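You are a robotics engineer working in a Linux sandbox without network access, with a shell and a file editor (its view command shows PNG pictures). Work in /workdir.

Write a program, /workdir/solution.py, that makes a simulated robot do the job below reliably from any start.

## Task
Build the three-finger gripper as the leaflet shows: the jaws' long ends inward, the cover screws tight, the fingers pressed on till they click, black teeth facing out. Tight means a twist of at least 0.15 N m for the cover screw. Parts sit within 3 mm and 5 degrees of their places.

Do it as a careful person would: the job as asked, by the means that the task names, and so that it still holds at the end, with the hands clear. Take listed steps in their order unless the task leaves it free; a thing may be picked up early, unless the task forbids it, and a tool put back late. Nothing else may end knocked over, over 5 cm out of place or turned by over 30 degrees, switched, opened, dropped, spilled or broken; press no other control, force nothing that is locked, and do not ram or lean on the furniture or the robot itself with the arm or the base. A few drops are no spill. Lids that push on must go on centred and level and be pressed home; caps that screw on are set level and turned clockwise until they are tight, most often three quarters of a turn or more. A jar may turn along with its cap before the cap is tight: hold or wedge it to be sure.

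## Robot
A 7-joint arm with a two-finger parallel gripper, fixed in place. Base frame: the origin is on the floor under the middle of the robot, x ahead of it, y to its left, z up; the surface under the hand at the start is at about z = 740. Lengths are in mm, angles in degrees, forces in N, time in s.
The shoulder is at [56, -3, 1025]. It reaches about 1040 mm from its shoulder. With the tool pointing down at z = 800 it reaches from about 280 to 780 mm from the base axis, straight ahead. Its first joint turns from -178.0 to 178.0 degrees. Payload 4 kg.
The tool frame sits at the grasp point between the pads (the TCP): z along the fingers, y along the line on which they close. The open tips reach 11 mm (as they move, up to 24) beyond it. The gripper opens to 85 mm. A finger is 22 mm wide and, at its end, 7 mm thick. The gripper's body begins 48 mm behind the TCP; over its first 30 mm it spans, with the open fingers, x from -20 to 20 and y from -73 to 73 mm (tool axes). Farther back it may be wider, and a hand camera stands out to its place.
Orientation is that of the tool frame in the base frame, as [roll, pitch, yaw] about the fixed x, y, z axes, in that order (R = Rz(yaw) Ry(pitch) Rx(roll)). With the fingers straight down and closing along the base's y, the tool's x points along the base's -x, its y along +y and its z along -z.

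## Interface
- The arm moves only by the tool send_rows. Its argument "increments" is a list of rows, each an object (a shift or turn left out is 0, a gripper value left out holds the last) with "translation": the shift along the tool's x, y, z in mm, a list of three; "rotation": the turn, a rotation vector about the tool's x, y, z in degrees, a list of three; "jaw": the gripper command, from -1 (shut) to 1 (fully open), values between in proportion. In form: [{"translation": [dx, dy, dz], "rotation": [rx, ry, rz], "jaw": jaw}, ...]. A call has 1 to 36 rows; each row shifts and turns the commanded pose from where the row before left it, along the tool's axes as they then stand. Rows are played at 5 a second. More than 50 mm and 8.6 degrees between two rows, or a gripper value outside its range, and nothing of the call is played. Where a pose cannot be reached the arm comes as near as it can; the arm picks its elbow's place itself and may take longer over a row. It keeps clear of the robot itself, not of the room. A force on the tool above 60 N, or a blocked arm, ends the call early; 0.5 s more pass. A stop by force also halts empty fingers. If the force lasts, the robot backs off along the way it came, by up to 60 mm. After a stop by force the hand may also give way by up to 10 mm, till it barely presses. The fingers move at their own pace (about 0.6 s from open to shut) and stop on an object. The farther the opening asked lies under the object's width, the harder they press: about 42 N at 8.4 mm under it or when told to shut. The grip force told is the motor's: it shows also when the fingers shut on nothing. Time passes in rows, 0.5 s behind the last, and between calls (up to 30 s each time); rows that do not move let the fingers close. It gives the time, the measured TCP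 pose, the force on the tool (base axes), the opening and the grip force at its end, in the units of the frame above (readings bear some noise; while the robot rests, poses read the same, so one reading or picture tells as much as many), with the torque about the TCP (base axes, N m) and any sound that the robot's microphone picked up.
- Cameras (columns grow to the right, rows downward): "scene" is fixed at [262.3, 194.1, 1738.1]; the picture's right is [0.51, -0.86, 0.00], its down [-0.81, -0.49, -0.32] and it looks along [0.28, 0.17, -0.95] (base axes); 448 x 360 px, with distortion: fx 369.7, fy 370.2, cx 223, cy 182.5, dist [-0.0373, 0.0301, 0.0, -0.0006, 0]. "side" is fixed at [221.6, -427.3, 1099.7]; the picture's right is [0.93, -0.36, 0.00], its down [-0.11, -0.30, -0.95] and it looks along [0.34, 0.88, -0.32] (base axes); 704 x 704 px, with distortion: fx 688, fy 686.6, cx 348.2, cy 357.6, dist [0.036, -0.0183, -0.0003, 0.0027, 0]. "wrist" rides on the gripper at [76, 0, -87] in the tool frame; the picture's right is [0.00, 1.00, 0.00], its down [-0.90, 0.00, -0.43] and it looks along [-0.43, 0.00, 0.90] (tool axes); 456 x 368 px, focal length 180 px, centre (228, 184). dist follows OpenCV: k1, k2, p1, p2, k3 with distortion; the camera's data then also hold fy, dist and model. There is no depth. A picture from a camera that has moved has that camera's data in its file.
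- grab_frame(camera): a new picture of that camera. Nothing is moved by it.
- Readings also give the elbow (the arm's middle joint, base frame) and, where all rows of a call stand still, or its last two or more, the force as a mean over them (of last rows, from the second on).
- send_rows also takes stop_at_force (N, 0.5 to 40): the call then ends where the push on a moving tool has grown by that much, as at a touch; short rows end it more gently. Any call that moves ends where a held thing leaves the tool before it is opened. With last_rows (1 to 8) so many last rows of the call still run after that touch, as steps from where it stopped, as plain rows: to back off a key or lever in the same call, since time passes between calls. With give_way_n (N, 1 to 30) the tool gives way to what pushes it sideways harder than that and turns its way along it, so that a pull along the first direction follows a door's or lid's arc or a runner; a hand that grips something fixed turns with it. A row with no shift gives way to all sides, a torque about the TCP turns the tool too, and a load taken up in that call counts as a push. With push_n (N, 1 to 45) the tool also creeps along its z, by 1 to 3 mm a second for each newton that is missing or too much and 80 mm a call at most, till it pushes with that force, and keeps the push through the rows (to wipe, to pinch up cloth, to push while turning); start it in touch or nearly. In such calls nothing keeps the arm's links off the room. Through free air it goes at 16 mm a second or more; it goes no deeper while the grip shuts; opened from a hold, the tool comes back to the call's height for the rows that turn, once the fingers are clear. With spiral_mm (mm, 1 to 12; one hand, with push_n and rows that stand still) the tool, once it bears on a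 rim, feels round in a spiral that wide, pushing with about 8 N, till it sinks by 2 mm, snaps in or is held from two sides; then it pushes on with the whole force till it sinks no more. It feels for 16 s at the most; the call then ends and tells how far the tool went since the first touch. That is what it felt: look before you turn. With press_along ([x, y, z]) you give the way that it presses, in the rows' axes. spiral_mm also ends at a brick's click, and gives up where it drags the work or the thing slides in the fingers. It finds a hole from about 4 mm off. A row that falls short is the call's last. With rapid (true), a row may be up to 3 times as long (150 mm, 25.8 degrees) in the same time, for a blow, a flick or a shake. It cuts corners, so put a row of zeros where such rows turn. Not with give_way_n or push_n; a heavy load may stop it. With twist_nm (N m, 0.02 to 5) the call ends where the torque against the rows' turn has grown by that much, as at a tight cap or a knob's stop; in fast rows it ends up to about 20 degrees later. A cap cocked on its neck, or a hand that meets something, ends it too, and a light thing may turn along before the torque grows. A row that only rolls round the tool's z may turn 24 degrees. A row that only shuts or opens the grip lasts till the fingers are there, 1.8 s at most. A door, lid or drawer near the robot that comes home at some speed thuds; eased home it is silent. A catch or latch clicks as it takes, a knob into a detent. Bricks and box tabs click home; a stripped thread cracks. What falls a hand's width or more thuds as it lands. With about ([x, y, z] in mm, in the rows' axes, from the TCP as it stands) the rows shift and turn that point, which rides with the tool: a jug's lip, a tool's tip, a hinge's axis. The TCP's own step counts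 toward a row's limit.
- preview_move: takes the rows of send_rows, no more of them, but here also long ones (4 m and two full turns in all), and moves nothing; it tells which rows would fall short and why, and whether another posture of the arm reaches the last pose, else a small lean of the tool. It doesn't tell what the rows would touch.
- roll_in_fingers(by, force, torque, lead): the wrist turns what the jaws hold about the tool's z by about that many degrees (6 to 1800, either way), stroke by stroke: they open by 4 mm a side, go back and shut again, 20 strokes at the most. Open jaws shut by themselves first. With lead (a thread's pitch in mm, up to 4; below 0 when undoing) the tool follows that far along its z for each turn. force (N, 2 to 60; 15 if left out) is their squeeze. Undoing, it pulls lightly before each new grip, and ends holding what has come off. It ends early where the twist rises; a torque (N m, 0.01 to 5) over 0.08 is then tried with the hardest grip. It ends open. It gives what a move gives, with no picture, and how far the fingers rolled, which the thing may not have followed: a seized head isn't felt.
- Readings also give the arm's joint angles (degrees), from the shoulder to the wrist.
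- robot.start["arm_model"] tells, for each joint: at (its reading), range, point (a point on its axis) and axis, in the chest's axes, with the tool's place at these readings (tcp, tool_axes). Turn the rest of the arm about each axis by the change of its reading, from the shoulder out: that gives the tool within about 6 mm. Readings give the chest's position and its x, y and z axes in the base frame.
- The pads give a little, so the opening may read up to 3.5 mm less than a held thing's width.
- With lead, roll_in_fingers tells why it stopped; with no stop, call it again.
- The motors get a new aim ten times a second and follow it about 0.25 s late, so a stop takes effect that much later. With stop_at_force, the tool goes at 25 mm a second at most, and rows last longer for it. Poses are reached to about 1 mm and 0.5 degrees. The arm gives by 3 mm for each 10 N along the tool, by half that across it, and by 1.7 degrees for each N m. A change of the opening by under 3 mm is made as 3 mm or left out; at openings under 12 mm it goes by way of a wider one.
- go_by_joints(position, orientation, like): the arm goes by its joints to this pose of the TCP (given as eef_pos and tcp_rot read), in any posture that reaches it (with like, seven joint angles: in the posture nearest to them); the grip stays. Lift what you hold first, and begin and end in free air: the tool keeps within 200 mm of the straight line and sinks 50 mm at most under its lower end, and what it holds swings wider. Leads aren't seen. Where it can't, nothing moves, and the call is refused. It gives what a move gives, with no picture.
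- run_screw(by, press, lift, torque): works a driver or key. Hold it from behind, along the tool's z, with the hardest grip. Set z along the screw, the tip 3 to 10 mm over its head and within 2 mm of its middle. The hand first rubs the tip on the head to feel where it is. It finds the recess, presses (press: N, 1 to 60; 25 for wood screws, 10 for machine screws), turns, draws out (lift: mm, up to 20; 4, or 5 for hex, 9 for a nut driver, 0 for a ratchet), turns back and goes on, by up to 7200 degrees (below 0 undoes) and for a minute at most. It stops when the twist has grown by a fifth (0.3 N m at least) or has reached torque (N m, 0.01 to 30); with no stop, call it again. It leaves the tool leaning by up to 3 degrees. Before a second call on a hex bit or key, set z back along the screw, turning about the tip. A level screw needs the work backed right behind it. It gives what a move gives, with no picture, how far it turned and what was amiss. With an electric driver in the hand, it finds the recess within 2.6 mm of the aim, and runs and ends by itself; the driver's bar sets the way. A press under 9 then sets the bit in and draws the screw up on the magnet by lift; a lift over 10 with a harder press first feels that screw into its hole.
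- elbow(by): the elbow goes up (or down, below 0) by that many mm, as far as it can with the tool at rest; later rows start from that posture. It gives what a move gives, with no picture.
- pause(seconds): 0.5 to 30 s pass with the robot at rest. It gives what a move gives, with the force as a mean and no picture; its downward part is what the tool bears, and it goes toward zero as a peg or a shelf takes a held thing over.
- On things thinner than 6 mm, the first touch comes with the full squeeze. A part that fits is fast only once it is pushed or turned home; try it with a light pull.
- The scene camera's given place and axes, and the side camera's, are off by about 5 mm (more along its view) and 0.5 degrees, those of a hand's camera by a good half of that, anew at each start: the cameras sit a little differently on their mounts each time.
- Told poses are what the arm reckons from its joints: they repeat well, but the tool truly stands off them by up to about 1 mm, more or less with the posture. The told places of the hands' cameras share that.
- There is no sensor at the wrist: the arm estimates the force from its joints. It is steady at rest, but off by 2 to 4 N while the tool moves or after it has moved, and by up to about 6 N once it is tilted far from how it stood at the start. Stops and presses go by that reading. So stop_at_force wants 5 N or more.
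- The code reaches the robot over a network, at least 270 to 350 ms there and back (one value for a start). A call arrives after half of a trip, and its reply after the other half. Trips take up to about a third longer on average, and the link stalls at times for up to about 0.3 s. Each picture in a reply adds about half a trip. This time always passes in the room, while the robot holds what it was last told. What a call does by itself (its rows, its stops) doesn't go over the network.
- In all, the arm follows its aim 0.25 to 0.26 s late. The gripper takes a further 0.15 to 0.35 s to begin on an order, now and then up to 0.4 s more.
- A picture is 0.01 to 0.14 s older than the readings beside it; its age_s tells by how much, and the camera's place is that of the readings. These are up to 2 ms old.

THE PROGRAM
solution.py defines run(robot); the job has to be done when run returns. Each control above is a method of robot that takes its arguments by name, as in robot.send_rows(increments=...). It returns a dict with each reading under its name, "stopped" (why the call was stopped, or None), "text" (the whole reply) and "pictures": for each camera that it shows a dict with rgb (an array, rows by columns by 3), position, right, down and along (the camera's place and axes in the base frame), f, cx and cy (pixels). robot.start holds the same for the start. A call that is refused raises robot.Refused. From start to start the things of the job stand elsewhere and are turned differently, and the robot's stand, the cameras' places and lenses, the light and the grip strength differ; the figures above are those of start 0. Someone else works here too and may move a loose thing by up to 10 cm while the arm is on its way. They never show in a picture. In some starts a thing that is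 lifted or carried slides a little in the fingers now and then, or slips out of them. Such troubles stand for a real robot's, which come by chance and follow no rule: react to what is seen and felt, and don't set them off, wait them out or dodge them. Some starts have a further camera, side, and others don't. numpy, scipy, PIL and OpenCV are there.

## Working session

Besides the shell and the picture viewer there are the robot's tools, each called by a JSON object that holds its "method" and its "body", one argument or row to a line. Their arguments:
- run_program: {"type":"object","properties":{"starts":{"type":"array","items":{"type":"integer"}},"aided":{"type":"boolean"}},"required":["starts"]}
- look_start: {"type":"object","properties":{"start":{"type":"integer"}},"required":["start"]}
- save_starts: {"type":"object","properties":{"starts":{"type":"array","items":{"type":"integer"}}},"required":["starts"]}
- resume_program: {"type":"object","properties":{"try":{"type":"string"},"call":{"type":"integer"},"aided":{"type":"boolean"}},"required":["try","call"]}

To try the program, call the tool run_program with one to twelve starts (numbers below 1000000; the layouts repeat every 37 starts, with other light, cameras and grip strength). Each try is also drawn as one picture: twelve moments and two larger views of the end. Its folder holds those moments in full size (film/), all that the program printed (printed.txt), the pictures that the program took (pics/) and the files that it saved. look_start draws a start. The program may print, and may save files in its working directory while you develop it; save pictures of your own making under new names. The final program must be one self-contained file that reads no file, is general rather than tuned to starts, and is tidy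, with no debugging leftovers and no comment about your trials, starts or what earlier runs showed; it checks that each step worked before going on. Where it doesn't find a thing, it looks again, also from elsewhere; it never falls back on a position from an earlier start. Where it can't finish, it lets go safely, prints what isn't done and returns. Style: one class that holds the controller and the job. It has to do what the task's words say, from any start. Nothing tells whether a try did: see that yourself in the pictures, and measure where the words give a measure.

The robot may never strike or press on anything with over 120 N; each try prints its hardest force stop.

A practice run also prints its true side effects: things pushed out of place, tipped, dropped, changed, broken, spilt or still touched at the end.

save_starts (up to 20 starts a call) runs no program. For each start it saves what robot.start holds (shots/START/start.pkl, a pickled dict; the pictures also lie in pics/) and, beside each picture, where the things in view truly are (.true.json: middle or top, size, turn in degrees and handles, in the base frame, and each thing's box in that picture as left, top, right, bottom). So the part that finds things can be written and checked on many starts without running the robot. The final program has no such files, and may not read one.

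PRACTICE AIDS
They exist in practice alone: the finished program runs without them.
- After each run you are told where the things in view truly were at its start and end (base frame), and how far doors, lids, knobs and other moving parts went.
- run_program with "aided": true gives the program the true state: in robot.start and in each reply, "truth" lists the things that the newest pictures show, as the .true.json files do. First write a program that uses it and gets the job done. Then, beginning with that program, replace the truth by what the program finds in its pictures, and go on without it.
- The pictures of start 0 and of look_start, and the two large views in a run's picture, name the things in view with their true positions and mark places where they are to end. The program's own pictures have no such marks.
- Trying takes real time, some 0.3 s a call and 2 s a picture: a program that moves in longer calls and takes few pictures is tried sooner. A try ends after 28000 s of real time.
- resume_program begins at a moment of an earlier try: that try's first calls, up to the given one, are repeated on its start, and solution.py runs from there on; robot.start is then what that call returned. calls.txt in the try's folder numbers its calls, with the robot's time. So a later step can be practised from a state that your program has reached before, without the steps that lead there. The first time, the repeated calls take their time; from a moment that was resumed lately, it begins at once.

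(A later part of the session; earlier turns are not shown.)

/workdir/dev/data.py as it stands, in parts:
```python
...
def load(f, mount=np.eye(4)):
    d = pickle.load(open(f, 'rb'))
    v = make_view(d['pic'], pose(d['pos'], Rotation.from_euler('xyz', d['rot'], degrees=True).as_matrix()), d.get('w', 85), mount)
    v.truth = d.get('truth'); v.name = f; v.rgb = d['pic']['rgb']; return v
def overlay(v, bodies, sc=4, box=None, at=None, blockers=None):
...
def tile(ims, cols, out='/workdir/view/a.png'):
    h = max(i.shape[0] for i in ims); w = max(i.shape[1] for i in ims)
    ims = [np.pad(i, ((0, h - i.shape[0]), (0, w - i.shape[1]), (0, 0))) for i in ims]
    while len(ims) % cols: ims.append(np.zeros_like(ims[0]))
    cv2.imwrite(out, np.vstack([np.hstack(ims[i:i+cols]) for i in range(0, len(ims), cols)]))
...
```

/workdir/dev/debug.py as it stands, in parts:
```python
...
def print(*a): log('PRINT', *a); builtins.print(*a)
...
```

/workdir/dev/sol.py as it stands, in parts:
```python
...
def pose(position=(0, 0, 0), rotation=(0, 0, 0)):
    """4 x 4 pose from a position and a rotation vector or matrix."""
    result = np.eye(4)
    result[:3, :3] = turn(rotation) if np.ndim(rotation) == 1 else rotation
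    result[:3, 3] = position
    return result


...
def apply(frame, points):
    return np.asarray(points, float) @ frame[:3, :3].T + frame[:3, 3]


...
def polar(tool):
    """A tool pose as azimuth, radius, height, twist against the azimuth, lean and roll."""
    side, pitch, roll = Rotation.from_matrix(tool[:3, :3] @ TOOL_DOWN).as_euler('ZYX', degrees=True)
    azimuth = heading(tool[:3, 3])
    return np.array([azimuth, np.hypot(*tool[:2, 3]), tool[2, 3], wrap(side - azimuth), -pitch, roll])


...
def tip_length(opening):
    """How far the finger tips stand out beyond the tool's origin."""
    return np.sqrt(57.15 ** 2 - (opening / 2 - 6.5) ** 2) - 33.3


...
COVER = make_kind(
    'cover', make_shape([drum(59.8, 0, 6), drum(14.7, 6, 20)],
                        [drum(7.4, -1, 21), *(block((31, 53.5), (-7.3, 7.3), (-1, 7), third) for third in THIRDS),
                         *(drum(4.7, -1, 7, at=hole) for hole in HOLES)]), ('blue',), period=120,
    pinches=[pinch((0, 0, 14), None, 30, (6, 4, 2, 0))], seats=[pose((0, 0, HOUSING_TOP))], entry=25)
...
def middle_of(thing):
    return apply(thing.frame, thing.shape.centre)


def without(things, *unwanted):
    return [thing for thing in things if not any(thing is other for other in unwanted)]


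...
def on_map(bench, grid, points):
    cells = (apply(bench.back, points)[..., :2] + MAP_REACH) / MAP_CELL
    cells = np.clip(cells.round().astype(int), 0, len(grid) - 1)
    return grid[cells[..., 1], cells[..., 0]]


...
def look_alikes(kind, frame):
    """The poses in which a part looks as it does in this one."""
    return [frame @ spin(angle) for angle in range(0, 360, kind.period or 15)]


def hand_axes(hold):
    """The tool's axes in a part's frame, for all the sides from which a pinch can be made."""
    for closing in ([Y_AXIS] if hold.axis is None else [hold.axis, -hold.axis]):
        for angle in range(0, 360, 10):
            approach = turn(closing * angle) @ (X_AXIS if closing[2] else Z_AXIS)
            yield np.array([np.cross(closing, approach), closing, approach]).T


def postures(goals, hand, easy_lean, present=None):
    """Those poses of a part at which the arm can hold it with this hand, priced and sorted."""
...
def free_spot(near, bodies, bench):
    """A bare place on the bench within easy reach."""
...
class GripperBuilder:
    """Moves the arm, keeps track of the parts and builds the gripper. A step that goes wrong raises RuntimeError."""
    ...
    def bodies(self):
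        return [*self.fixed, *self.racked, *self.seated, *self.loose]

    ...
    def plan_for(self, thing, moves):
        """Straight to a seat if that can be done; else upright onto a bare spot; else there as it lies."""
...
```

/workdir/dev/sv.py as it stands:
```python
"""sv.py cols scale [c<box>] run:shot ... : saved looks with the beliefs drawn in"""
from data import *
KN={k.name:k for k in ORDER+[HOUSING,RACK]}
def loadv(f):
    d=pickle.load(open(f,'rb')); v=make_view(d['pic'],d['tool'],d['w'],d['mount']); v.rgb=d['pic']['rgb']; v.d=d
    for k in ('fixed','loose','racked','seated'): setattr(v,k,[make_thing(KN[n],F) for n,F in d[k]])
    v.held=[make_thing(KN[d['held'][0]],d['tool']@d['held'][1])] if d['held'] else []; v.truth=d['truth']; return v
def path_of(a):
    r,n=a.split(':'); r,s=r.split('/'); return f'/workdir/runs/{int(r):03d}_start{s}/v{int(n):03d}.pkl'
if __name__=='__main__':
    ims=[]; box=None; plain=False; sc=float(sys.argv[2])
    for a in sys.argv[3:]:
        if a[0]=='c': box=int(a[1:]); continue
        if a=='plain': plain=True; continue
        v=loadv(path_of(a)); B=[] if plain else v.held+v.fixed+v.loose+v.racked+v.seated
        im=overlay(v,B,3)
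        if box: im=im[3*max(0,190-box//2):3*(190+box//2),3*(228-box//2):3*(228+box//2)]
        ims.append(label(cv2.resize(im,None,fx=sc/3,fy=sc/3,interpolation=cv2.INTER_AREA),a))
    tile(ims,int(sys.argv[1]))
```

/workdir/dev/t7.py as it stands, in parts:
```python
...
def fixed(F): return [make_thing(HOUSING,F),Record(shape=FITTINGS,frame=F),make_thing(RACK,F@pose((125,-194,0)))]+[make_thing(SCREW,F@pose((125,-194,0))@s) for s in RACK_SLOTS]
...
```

View /workdir/view/a.png

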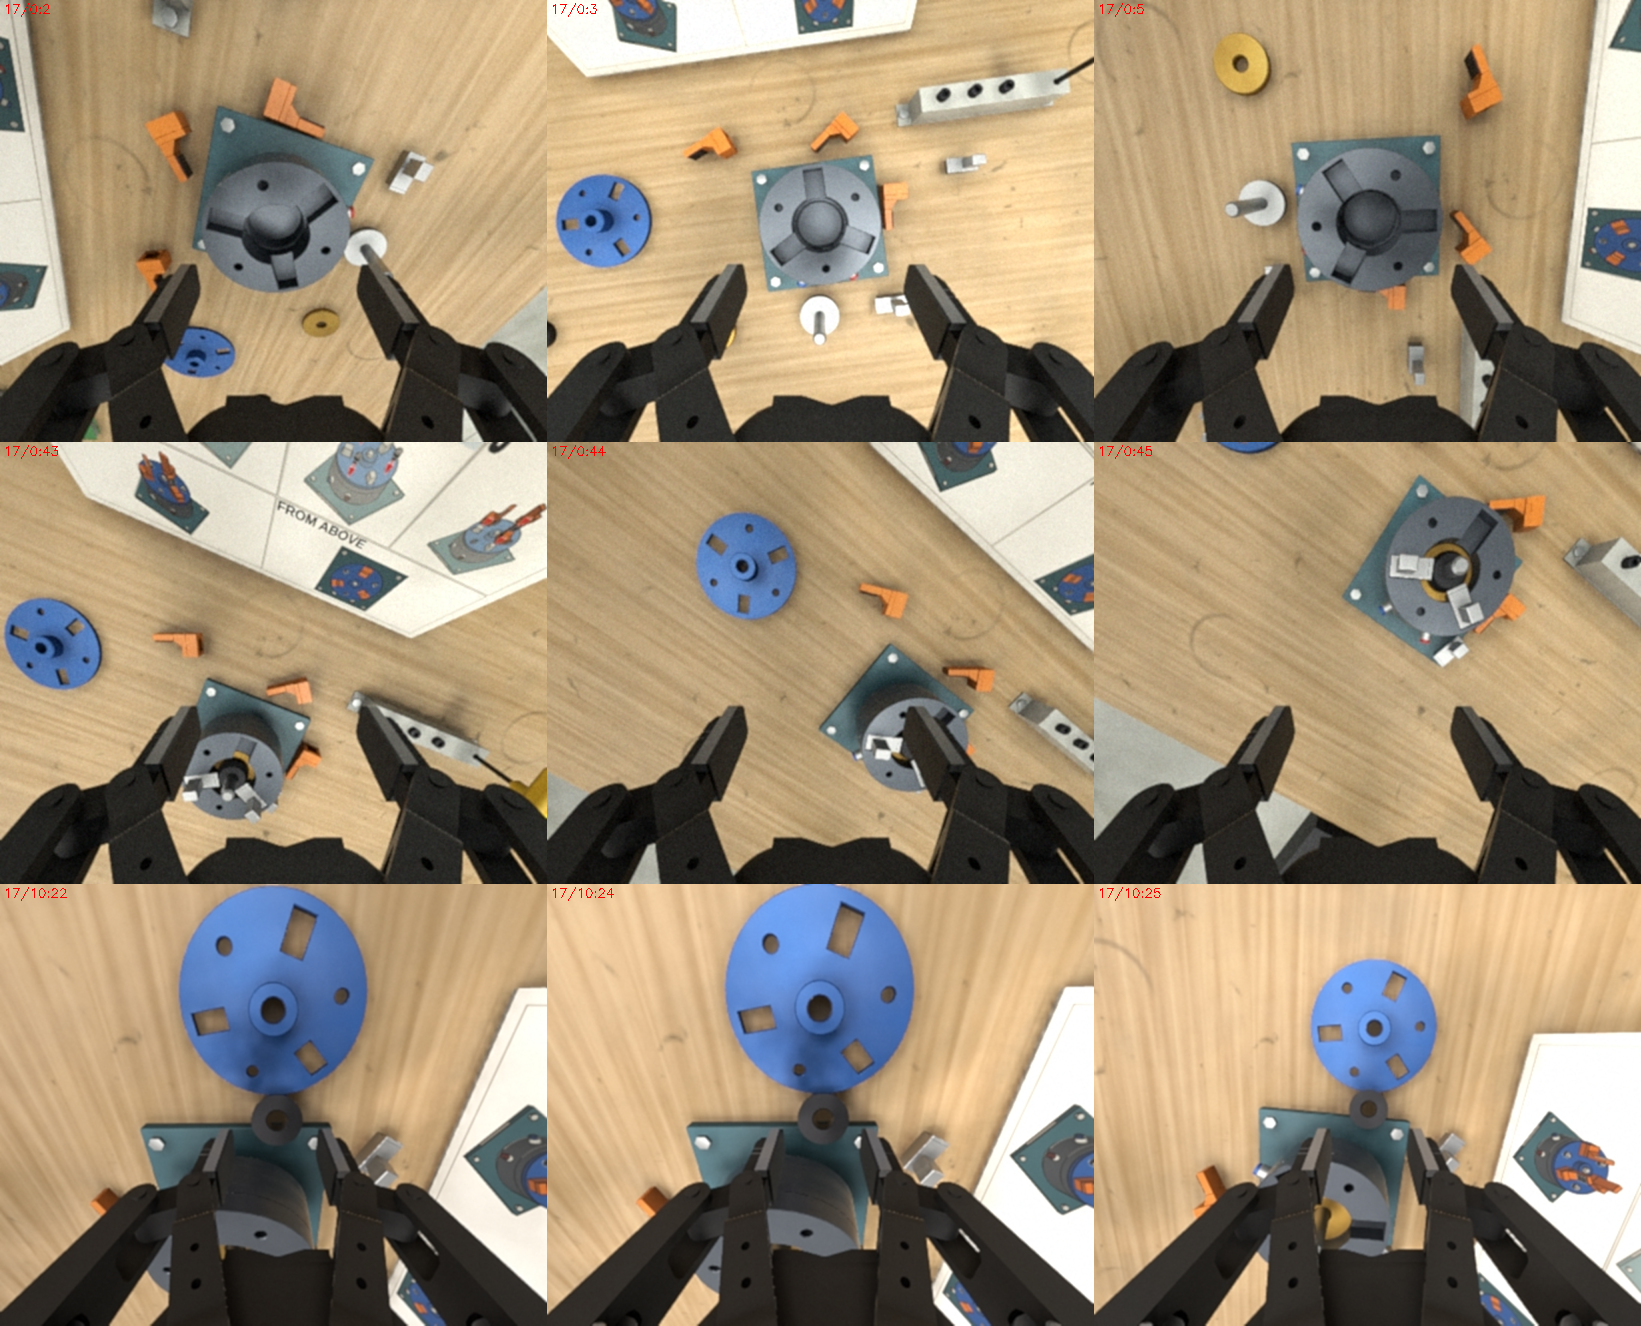

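```bash
cd /workdir && grep -v -E "^   #" runs/017_start15/log.txt | cut -c1-210 | grep -n -E "PRINT|PICK|SURVEY|cover|SEARCH" | head -40; cat dev/p1.py
```

```text
22:SURVEY housing [574.6 250.4 740. ] 0.06008739033452966 mount [-2.3  1.4 -3.7] [ 0.1 -0.  -0.1] rack [ 124.8 -193.6    0.1]
32:    cover@[593.2 639.2 750. ] y52 tilt0 0.78 609
35:PICK piston@[303.9 434.3 772.5] y-0 tilt0 score 0.88 final True price 0.2 w14/26/26 pick [ 55.  530.1 806.8   5.   -0.   -0. ] place [ 23.5 626.9 838.8   6.5  -0.1   0. ] true [304.0, 434.0, 772.0] y-109.0 tilt
44:PICK gland ring@[557.9 391.8 744. ] y-0 tilt0 score 0.79 final True price 1.0 w55/67/67 pick [ 35.1 681.7 762.4   9.9  -0.    0. ] place [ 23.5 626.8 834.3   6.5  -0.1   0. ] true [558.0, 391.0, 744.0] y-155.0 
54:PICK cone@[405.7 217.1 747. ] y-0 tilt0 score 0.78 final True price 0.8 w38/50/50 pick [ 28.2 460.1 765.    1.8  -0.    0. ] place [ 23.5 626.9 837.    6.5  -0.1   0. ] true [406.0, 217.0, 747.0] y54.0 tilt0 er
67:PICK jaw@[509.2 137.7 757. ] y157 tilt0 score 0.91 final True price 0.1 w12/24/24 pick [ 15.6 522.4 781.8 -38.6  -0.   -0. ] place [ 21.1 593.7 839.9  38.9  -0.1   0.1] true [509.0, 138.0, 757.0] y157.0 tilt0 e
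78:PICK jaw@[495.8  -8.  757. ] y128 tilt0 score 0.89 final True price 0.6 w12/24/24 pick [ -0.3 491.7 781.8 -51.8  -0.    0. ] place [ 27.4 623.5 839.8 -87.3  -0.   -0.1] true [496.0, -8.0, 757.0] y128.0 tilt0 er
90:PICK jaw@[772.2  87.5 757. ] y78 tilt0 score 0.89 final True price 3.7 w12/24/24 pick [  6.7 778.2 784.6  71.8  10.    0. ] place [ 22.2 662.6 842.5 -22.1   9.9  -0. ] true [772.0, 87.0, 757.0] y78.0 tilt0 err[
97:PRINT Setback: there is no way to take the cover.
99:PRINT Setback: there is no way to take the cover.
101:PRINT Setback: there is no way to take the cover.
103:PRINT Setback: there is no way to take the cover.
105:PRINT Setback: there is no way to take the cover.
107:PRINT Setback: there is no way to take the cover.
109:PRINT Setback: there is no way to take the cover.
111:PRINT Setback: there is no way to take the cover.
112:PRINT Gave up: there is no way to take the cover.
114:PRINT Not done: 1 cover not fitted, 3 screw not fitted, 3 finger not fitted, 3 screw not tight.
from t5 import *
import json, time
from multiprocessing import Pool
def layout(n):
    T=[]
    for f in glob.glob(f'/workdir/shots/{n}/**/*.true.json',recursive=True):
        d=json.load(open(f)); d=d if isinstance(d,list) else d.get('things',d)
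        for t in d:
            if not any(o['name']==t['name'] and np.linalg.norm(np.subtract(o['centre'],t['centre']))<3 for o in T): T.append(t)
    sc=np.array([t['centre'] for t in T if 'screw' in t['name']]); m=sc.mean(0); d=sc[0]-sc[-1]
    a=heading(d)-90; a=a if abs(wrap(a-heading(m)))<90 else a+180
    R=pose(m*(1,1,0)+(0,0,740),(0,0,a)); H=R@pose((-125,194,0))
    assert len(sc)==3
    return T,H,R
def world(n):
    T,H,R=layout(n); g=GripperBuilder.__new__(GripperBuilder); g.housing=make_thing(HOUSING,H)
    g.fixed=[g.housing,Record(shape=FITTINGS,frame=H),make_thing(RACK,R)]; g.racked=[make_thing(SCREW,R@s) for s in RACK_SLOTS]
    g.loose=[make_thing(K[t['name'].split()[-1]],truth_frame(t)) for t in T if t['name'].split()[-1] in K and 'screw' not in t['name']]
    g.seated=[]; g.held=None; g.opening=85; g.tool=from_polar(0,530,1000,0)
    s=np.arange(-700,701,5.); x,y=np.meshgrid(s,s); foot=max([180]+[apply(inverse(H)@t.frame,t.shape.corners)[:,0].max()+10 for t in g.loose if abs(apply(inverse(H),t.frame[:3,3])[1])<230])
    bare=(x>-275)&(abs(y)<560)&(x<350)&~((x>foot)&(abs(y)<200))
    sg=lambda m:5*(ndimage.distance_transform_edt(m)-ndimage.distance_transform_edt(~m))
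    g.bench=Record(back=inverse(H),border=sg(bare),clutter=sg(bare|(x<0))); return g
def job(n):
    try: g=world(n)
    except Exception as e: return f'{n}: skip'
    out=[]; t0=time.time(); worst=0
    for kind in ORDER:
        moves=0
        while g.at_hand(kind):
            t=time.time(); plans=[p for p in (g.plan_for(x,moves) for x in g.at_hand(kind)) if p]; worst=max(worst,time.time()-t)
            if not plans: out.append(f'**NONE {kind.name} r{np.hypot(*g.at_hand(kind)[0].frame[:2,3]):.0f}**'); g.loose=[x for x in g.loose if x.kind is not kind]; g.racked=[x for x in g.racked if x.kind is not kind]; break
            p=min(plans,key=lambda p:p.price); a,b=polar(p.pick),polar(p.goal@inverse(p.grip))
            if len(sys.argv)>2 or p.price>(4.5 if p.final else 16.5) or (not p.final and kind is not FINGER): out.append(f'{kind.name[:4]}{"" if p.final else ">"}[{p.price:.1f} w{p.hold.width}/{p.opening}/{p.release} r{a[1]:.0f} t{a[3]:.0f} l{a[4]:.0f}>t{b[3]:.0f} l{b[4]:.0f}]')
            g.loose=[x for x in g.loose if x is not p.thing]; g.racked=[x for x in g.racked if x is not p.thing]; g.tool=p.goal@inverse(p.grip)
            moves=0 if p.final else moves+1
            if p.final: g.seated.append(make_thing(kind,raised(p.goal,-kind.drop-7*(kind is SCREW))))
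            else: g.loose.append(make_thing(kind,p.goal))
            if len(out)>30: return str(out)
    return f'{n}: {time.time()-t0:.0f}s worst {worst:.1f} '+' '.join(out)
if __name__=='__main__':
    for s in Pool(2).imap(job,eval(sys.argv[1])): print(s,flush=True)
```

```bash
cd /workdir && grep -A9 "PICK gland" runs/017_start35/log.txt | cut -c1-220 | head -48
```

```text
PICK gland ring@[615.  446.5 744. ] y0 tilt0 score 0.80 final True price 2.9 w55/67/67 pick [ 36.  756.5 764.   -5.9  10.    0. ] place [ 19.1 604.9 836.   11.    9.9  -0. ] true [615.0, 446.0, 744.0] y-90.0 tilt0 err[-0
   #61 t141 send5 {'stop_at_force': 16} [612.6 444.5 777.6] [-5.6 10.1 -0.1] F [-0.5 -1.7  0.9] w 67.5 q [ -7.  53.  54. -14.]  
   #62 t142 send4 {'stop_at_force': 12} [611.8 444.9 768.1] [-6.1 10.2 -0.1] F [-0.3 -1.5  1.1] w 67.5 q [ -7.  54.  53. -15.]  
   #63 t144 send4 {'stop_at_force': 9.5} [611.7 445.3 764.2] [-6.3  9.8  0.3] F [ 0.  -1.1  0.5] w 67.5 q [ -7.  53.  54. -14.]  
   #64 t146 send2  [613.6 446.1 770.2] [-6.2 10.1  0.1] F [-1.4 -0.7  5.3] w 45.9 q [ -7.  53.  54. -15.]  
   #65 t148 send2  [613.4 445.9 770.3] [-6.2 10.1  0.1] F [-1.5 -0.3 -0.5] w 67.5 q [ -7.  53.  54. -15.]  
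PRINT Setback: the fingers did not close on the gland ring.
RECOVER
   #66 t149 send4  [611.4 444.9 794.7] [-6.2 10.1  0.1] F [ 0.2 -0.7 -2.1] w 67.5 q [ -7.  53.  56. -14.]  
   #67 t152 send4  [612.  444.8 808.8] [-5.6  9.7 -0.3] F [ 0.5 -0.4 -1.8] w 67.5 q [ -7.  51.  59. -14.]  
--
PICK gland ring@[616.  447.3 744. ] y0 tilt0 score 0.80 final True price 2.9 w55/67/67 pick [ 36.  757.8 764.   -5.9  10.    0. ] place [ 19.1 604.9 836.   11.    9.9  -0. ] true [616.0, 447.0, 744.0] y-89.0 tilt0 err[-0
   #71 t158 send5 {'stop_at_force': 16} [613.1 445.4 777.9] [-6.2 10.   0. ] F [-0.7 -0.2  1.2] w 67.5 q [ -7.  53.  55. -14.]  
   #72 t160 send4 {'stop_at_force': 12} [612.4 445.9 768.2] [-6.3 10.   0. ] F [-0.8 -0.4  1.5] w 67.5 q [ -7.  53.  54. -15.]  
   #73 t161 send4 {'stop_at_force': 9.5} [613.3 445.7 764. ] [-5.8  9.8  0.3] F [ 0.1 -0.4  1.1] w 67.5 q [ -7.  53.  54. -14.]  
   #74 t163 send2  [615.5 446.7 770.2] [-5.8 10.2  0.4] F [-0.5 -2.   5.1] w 44.8 q [ -7.  52.  54. -14.]  
   #75 t165 send2  [615.3 446.5 770.5] [-5.8 10.2  0.5] F [-1.1 -1.9 -1.3] w 67.5 q [ -7.  53.  54. -14.]  
PRINT Setback: the fingers did not close on the gland ring.
RECOVER
   #76 t167 send4  [613.4 446.2 794.6] [-5.9 10.2  0.5] F [-1.2 -1.7 -1.6] w 67.5 q [ -7.  52.  56. -14.]  
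   #77 t169 send4  [613.1 446.1 808.8] [-5.8  9.8  0.1] F [-0.9 -1.3 -0.7] w 67.5 q [ -7.  51.  59. -14.]  
--
PICK gland ring@[617.8 449.6 744. ] y0 tilt0 score 0.81 final True price 2.9 w55/67/67 pick [ 36.1 760.5 764.   -6.   10.    0. ] place [ 19.1 604.9 836.   11.    9.9  -0. ] true [618.0, 449.0, 744.0] y-90.0 tilt0 err[-0
   #81 t176 send5 {'stop_at_force': 16} [615.6 447.9 777.7] [-6.1  9.9 -0. ] F [-0.5 -1.4  1.1] w 67.5 q [ -7.  51.  56. -14.]  
   #82 t177 send4 {'stop_at_force': 12} [614.5 448.3 768.5] [-6.2  9.9 -0. ] F [-1.1 -2.   0.6] w 67.5 q [ -7.  52.  55. -14.]  
   #83 t179 send4 {'stop_at_force': 9.5} [614.6 447.6 763.3] [-6.2  9.9 -0. ] F [-1.3 -0.8  0.7] w 67.5 q [ -7.  52.  54. -14.]  
   #84 t180 send2  [614.5 447.5 763.5] [-5.7  9.9 -0.1] F [-1.  -2.4  0.2] w 54.8 q [ -7.  52.  54. -14.]  
   #85 t182 send1  [614.6 447.6 763.5] [-5.7  9.9 -0.1] F [-0.6 -2.   0.1] w 54.8 q [ -7.  52.  54. -14.]  
  look 17
  grip pick sup 0.62 shift [ 0.5 -0.3 -0.7] turn [ 0.  0. -0.] gland ring@[617.8 449.8 744.2] y-150 tilt0 true [618.0, 449.0, 744.0] y-90.0 tilt0 err[-0.2  0.8  0.2]
INSERT gland ring [574.5 200.1 812. ] tool [571.3 197.9 835.3]
   #87 t184 send17  [613.4 397.9 806. ] [-2.6 10.   0.1] F [-0.9 -0.9  0.4] w 44.8 q [ -8.  62.  52. -11.] stopped in row 6: the held thing left the tool; the commande 
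--
PICK gland ring@[623.9 424.4 744. ] y0 tilt0 score 0.80 final True price 2.7 w55/67/67 pick [ 34.2 754.6 762.4  -4.   -0.    0. ] place [ 19.2 608.4 834.3  -4.1  -0.1  -0. ] true [624.0, 424.0, 744.0] y-84.0 tilt0 err[-0
   #98 t204 send5 {'stop_at_force': 16} [623.4 424.2 776.8] [-4.  -0.   0.1] F [-0.8 -0.6  1.3] w 67.5 q [-7. 31. 77. -9.]  
   #99 t205 send4 {'stop_at_force': 12} [624.1 424.4 765.8] [-4.  -0.   0.1] F [-1.3 -0.6  1.2] w 67.5 q [-7. 32. 76. -9.]  
   #100 t207 send4 {'stop_at_force': 9.5} [623.6 424.6 763. ] [-4.1 -0.3 -0.3] F [0.4 0.2 0.7] w 67.5 q [-7. 31. 76. -9.]  
   #101 t209 send2  [623.6 424.5 763.1] [-4.  -0.3 -0.3] F [0.4 0.1 0.3] w 54.8 q [-7. 31. 76. -9.]  
   #102 t210 send1  [623.6 424.5 763.1] [-4.  -0.3 -0.3] F [0.5 0.  0.4] w 54.8 q [-7. 31. 76. -9.]  
  look 20
  grip pick sup 0.66 shift [0.4 0.2 0.6] turn [-0.   0.  -0.1] gland ring@[624.  424.4 744.1] y-150 tilt0 true [624.0, 424.0, 744.0] y-84.0 tilt0 err[0.  0.4 0.1]
INSERT gland ring [574.5 200.1 812. ] tool [574.1 200.2 835. ]
   #104 t212 send17  [612.5 395.8 805.7] [-4.5  0.1 -0.4] F [-0.5 -0.7 -0.7] w 44.8 q [ -7.  43.  73. -10.] stopped in row 5: the held thing left the tool; the commande 
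--
PICK gland ring@[623.  422.6 744. ] y0 tilt0 score 0.81 final True price 2.5 w55/67/67 pick [ 34.1 752.9 762.4  -4.1  -0.    0. ] place [ 19.2 608.4 834.3  -4.1  -0.1  -0. ] true [623.0, 423.0, 744.0] y-83.0 tilt0 err[ 0
   #115 t232 send5 {'stop_at_force': 16} [622.8 422.8 775.2] [-4.1 -0.   0.2] F [-1.1 -1.4  0.8] w 67.5 q [-7. 32. 76. -9.]  
   #116 t233 send4 {'stop_at_force': 12} [623.2 423.3 767.5] [-4.1 -0.2 -0.2] F [-0.3 -1.3 -0.4] w 67.5 q [-7. 32. 76. -9.]  
   #117 t235 send5 {'stop_at_force': 9.5} [623.2 422.5 762.2] [-4.  -0.2 -0.2] F [-0.3 -0.7  0.7] w 67.5 q [-7. 32. 76. -9.]  
```

```bash
cd /workdir/dev && cat > q1.py <<'EOF'
from sv import *
run=sys.argv[1]; v=loadv(sorted(glob.glob(f'/workdir/runs/{run}/v*.pkl'))[-1])
bench=Record(**pickle.load(open(f'/workdir/runs/{run}/bench.dat','rb')))
g=GripperBuilder.__new__(GripperBuilder); g.housing=v.fixed[0]; g.fixed=v.fixed; g.loose=v.loose; g.racked=v.racked; g.seated=v.seated; g.bench=bench; g.tool=v.d['tool']
for t in g.loose: print(t.kind.name, middle_of(t), 'border', on_map(bench,bench.border,middle_of(t)), 'clutter', on_map(bench,bench.clutter,middle_of(t)))
c=[t for t in g.loose if t.kind is COVER][0]
print(g.plan_for(c,0))
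im=np.dstack([bench.bare*255,(bench.border>0)*255,(bench.clutter>0)*255]).astype(np.uint8)
for t in g.loose+g.fixed:
    p=(apply(bench.back,middle_of(t))[:2]+700)/5; cv2.circle(im,tuple(p.astype(int)),2,(0,0,0),-1)
im=cv2.resize(im,None,fx=2,fy=2,interpolation=cv2.INTER_NEAREST)
tile([im]+[overlay(loadv(f'/workdir/runs/{run}/v{n:03d}.pkl'),[],1) for n in (9,10)],3)
EOF
python3 q1.py 017_start15
```

```text
cover [593.21 639.2  750.  ] border 110.1135777277262 clutter 110.1135777277262
finger [606.04  92.23 750.48] border 180.27756377319946 clutter 180.27756377319946
finger [560.06 -86.64 750.48] border 272.25906780123967 clutter 318.5121661726597
finger [660.07  16.7  750.48] border 177.341478509682 clutter 177.341478509682
None
```

View /workdir/view/a.png

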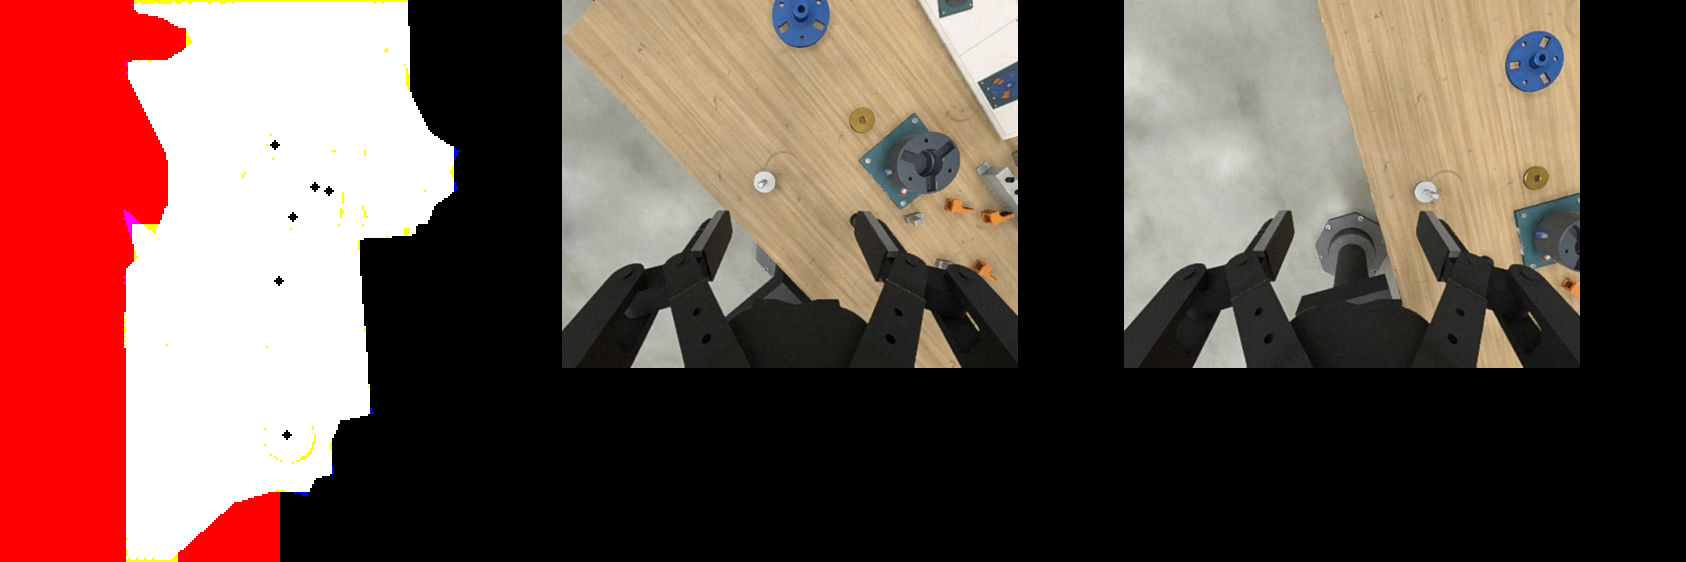

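```bash
cd /workdir/dev && cat >> q1.py <<'EOF'
hold=COVER.pinches[0]; bodies=without(g.bodies(),c); spot=free_spot(middle_of(c),bodies,bench); print('spot',spot)
for axes in hand_axes(hold):
    pivot=pose(hold.point,axes); middle=pivot@pose((0,0,-tip_length(hold.width)))
    picks=postures([(0,f) for f in look_alikes(COVER,c.frame)],middle,32,g.tool)
    if picks: print(np.round(axes[:,2],2),[(round(p,1),polar(f@middle).round()) for p,f in picks])
EOF
python3 q1.py 017_start15 | tail -n +5
```

```text
None
spot [384.75 427.31 740.  ]
```

```bash
cd /workdir && cat runs/017_*/log.txt | grep PRINT | sort | uniq -c | sort -rn | cut -c1-150; cat runs/017_*/log.txt | grep -c spiral; for s in 0 10 14 15 19 25 28 31 34 35 6 7; do grep -E "left the tool|PICK" runs/017_start$s/log.txt | grep -B1 "left the tool" | grep -v "^--" | sed -E 's/ score.*//; s/\] \[.* stopped/] /; s/the held.*//' | paste - - | sed "s/^/$s /" | cut -c1-150; done
```

```text
     16 PRINT Setback: a screw does not come tight.
     15 PRINT Setback: the part slipped out of the fingers.
      8 PRINT Setback: there is no way to take the cover.
      8 PRINT Setback: no jaw is to be seen.
      7 PRINT The gripper is built.
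      7 PRINT Setback: the cone is not where it was seen.
      2 PRINT Setback: the fingers did not close on the gland ring.
      2 PRINT Not done: 3 finger not fitted, 3 screw not tight.
      2 PRINT Gave up: a screw does not come tight.
      1 PRINT Not done: 1 jaw not fitted, 1 cover not fitted, 3 screw not fitted, 3 finger not fitted, 3 screw not tight.
      1 PRINT Not done: 1 cover not fitted, 3 screw not fitted, 3 finger not fitted, 3 screw not tight.
      1 PRINT Not done: 1 cone not fitted, 3 jaw not fitted, 1 cover not fitted, 3 screw not fitted, 3 finger not fitted, 3 screw not tight.
      1 PRINT Gave up: there is no way to take the cover.
      1 PRINT Gave up: the cone is not where it was seen.
      1 PRINT Gave up: no jaw is to be seen.
14
0 PICK jaw@[461.7 225.1 757. ] y-90 tilt0	   #143 t284 send13  [463.3 218.8 829.8]  in row 5: 
0 PICK jaw@[624.4 112.5 757. ] y-91 tilt0	   #156 t306 send15  [585.9 204.8 868.7]  in row 10: 
0 PICK jaw@[345.4 124.5 757. ] y-35 tilt0	   #178 t344 send19  [562.9 256.6 893. ]  in row 15: 
10 PICK cone@[616.2 473.8 747. ] y-0 tilt0	   #94 t204 send18  [594.5 271.9 863.7]  in row 13: 
14 PICK piston@[603.9 -12.8 772.5] y-0 tilt0	   #44 t112 send14  [603.3 -12.6 864.4]  in row 5: 
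14 PICK piston@[605.1 -13.4 772.5] y-0 tilt0	   #61 t142 send14  [605.5 -13.5 886.8]  in row 6: 
19 PICK gland ring@[412.9 212.  744. ] y0 tilt0	   #66 t144 send15  [434.8 212.9 815.6]  in row 6: 
28 PICK jaw@[632.3  15.1 757. ] y164 tilt0	   #121 t244 send16  [597.9  86.8 858.5]  in row 9: 
35 PICK gland ring@[617.8 449.6 744. ] y0 tilt0	   #87 t184 send17  [613.4 397.9 806. ]  in row 6: 
35 PICK gland ring@[623.9 424.4 744. ] y0 tilt0	   #104 t212 send17  [612.5 395.8 805.7]  in row 5: 
35 PICK cover@[608.1 642.2 750. ] y85 tilt0	   #241 t457 send18  [467.7 513.7 815.6]  in row 11: 
35 PICK cover@[504.  547.5 750. ] y74 tilt0	   #258 t484 send22  [509.3 526.8 816. ]  in row 5: 
35 PICK finger@[777.  -22.1 750.5] y-109 tilt93	   #426 t1310 send35  [777.7 -23.4 863.6]  in row 8: 
35 PICK finger@[784.8 -29.4 750.5] y-154 tilt93	   #557 t1577 send25  [786.2 -32.8 875.9]  in row 8: 
35 PICK finger@[ 513.4 -197.4  768. ] y-152 tilt0	   #596 t1651 send21  [ 543.1 -122.6  810.1]  in row 7: 
```

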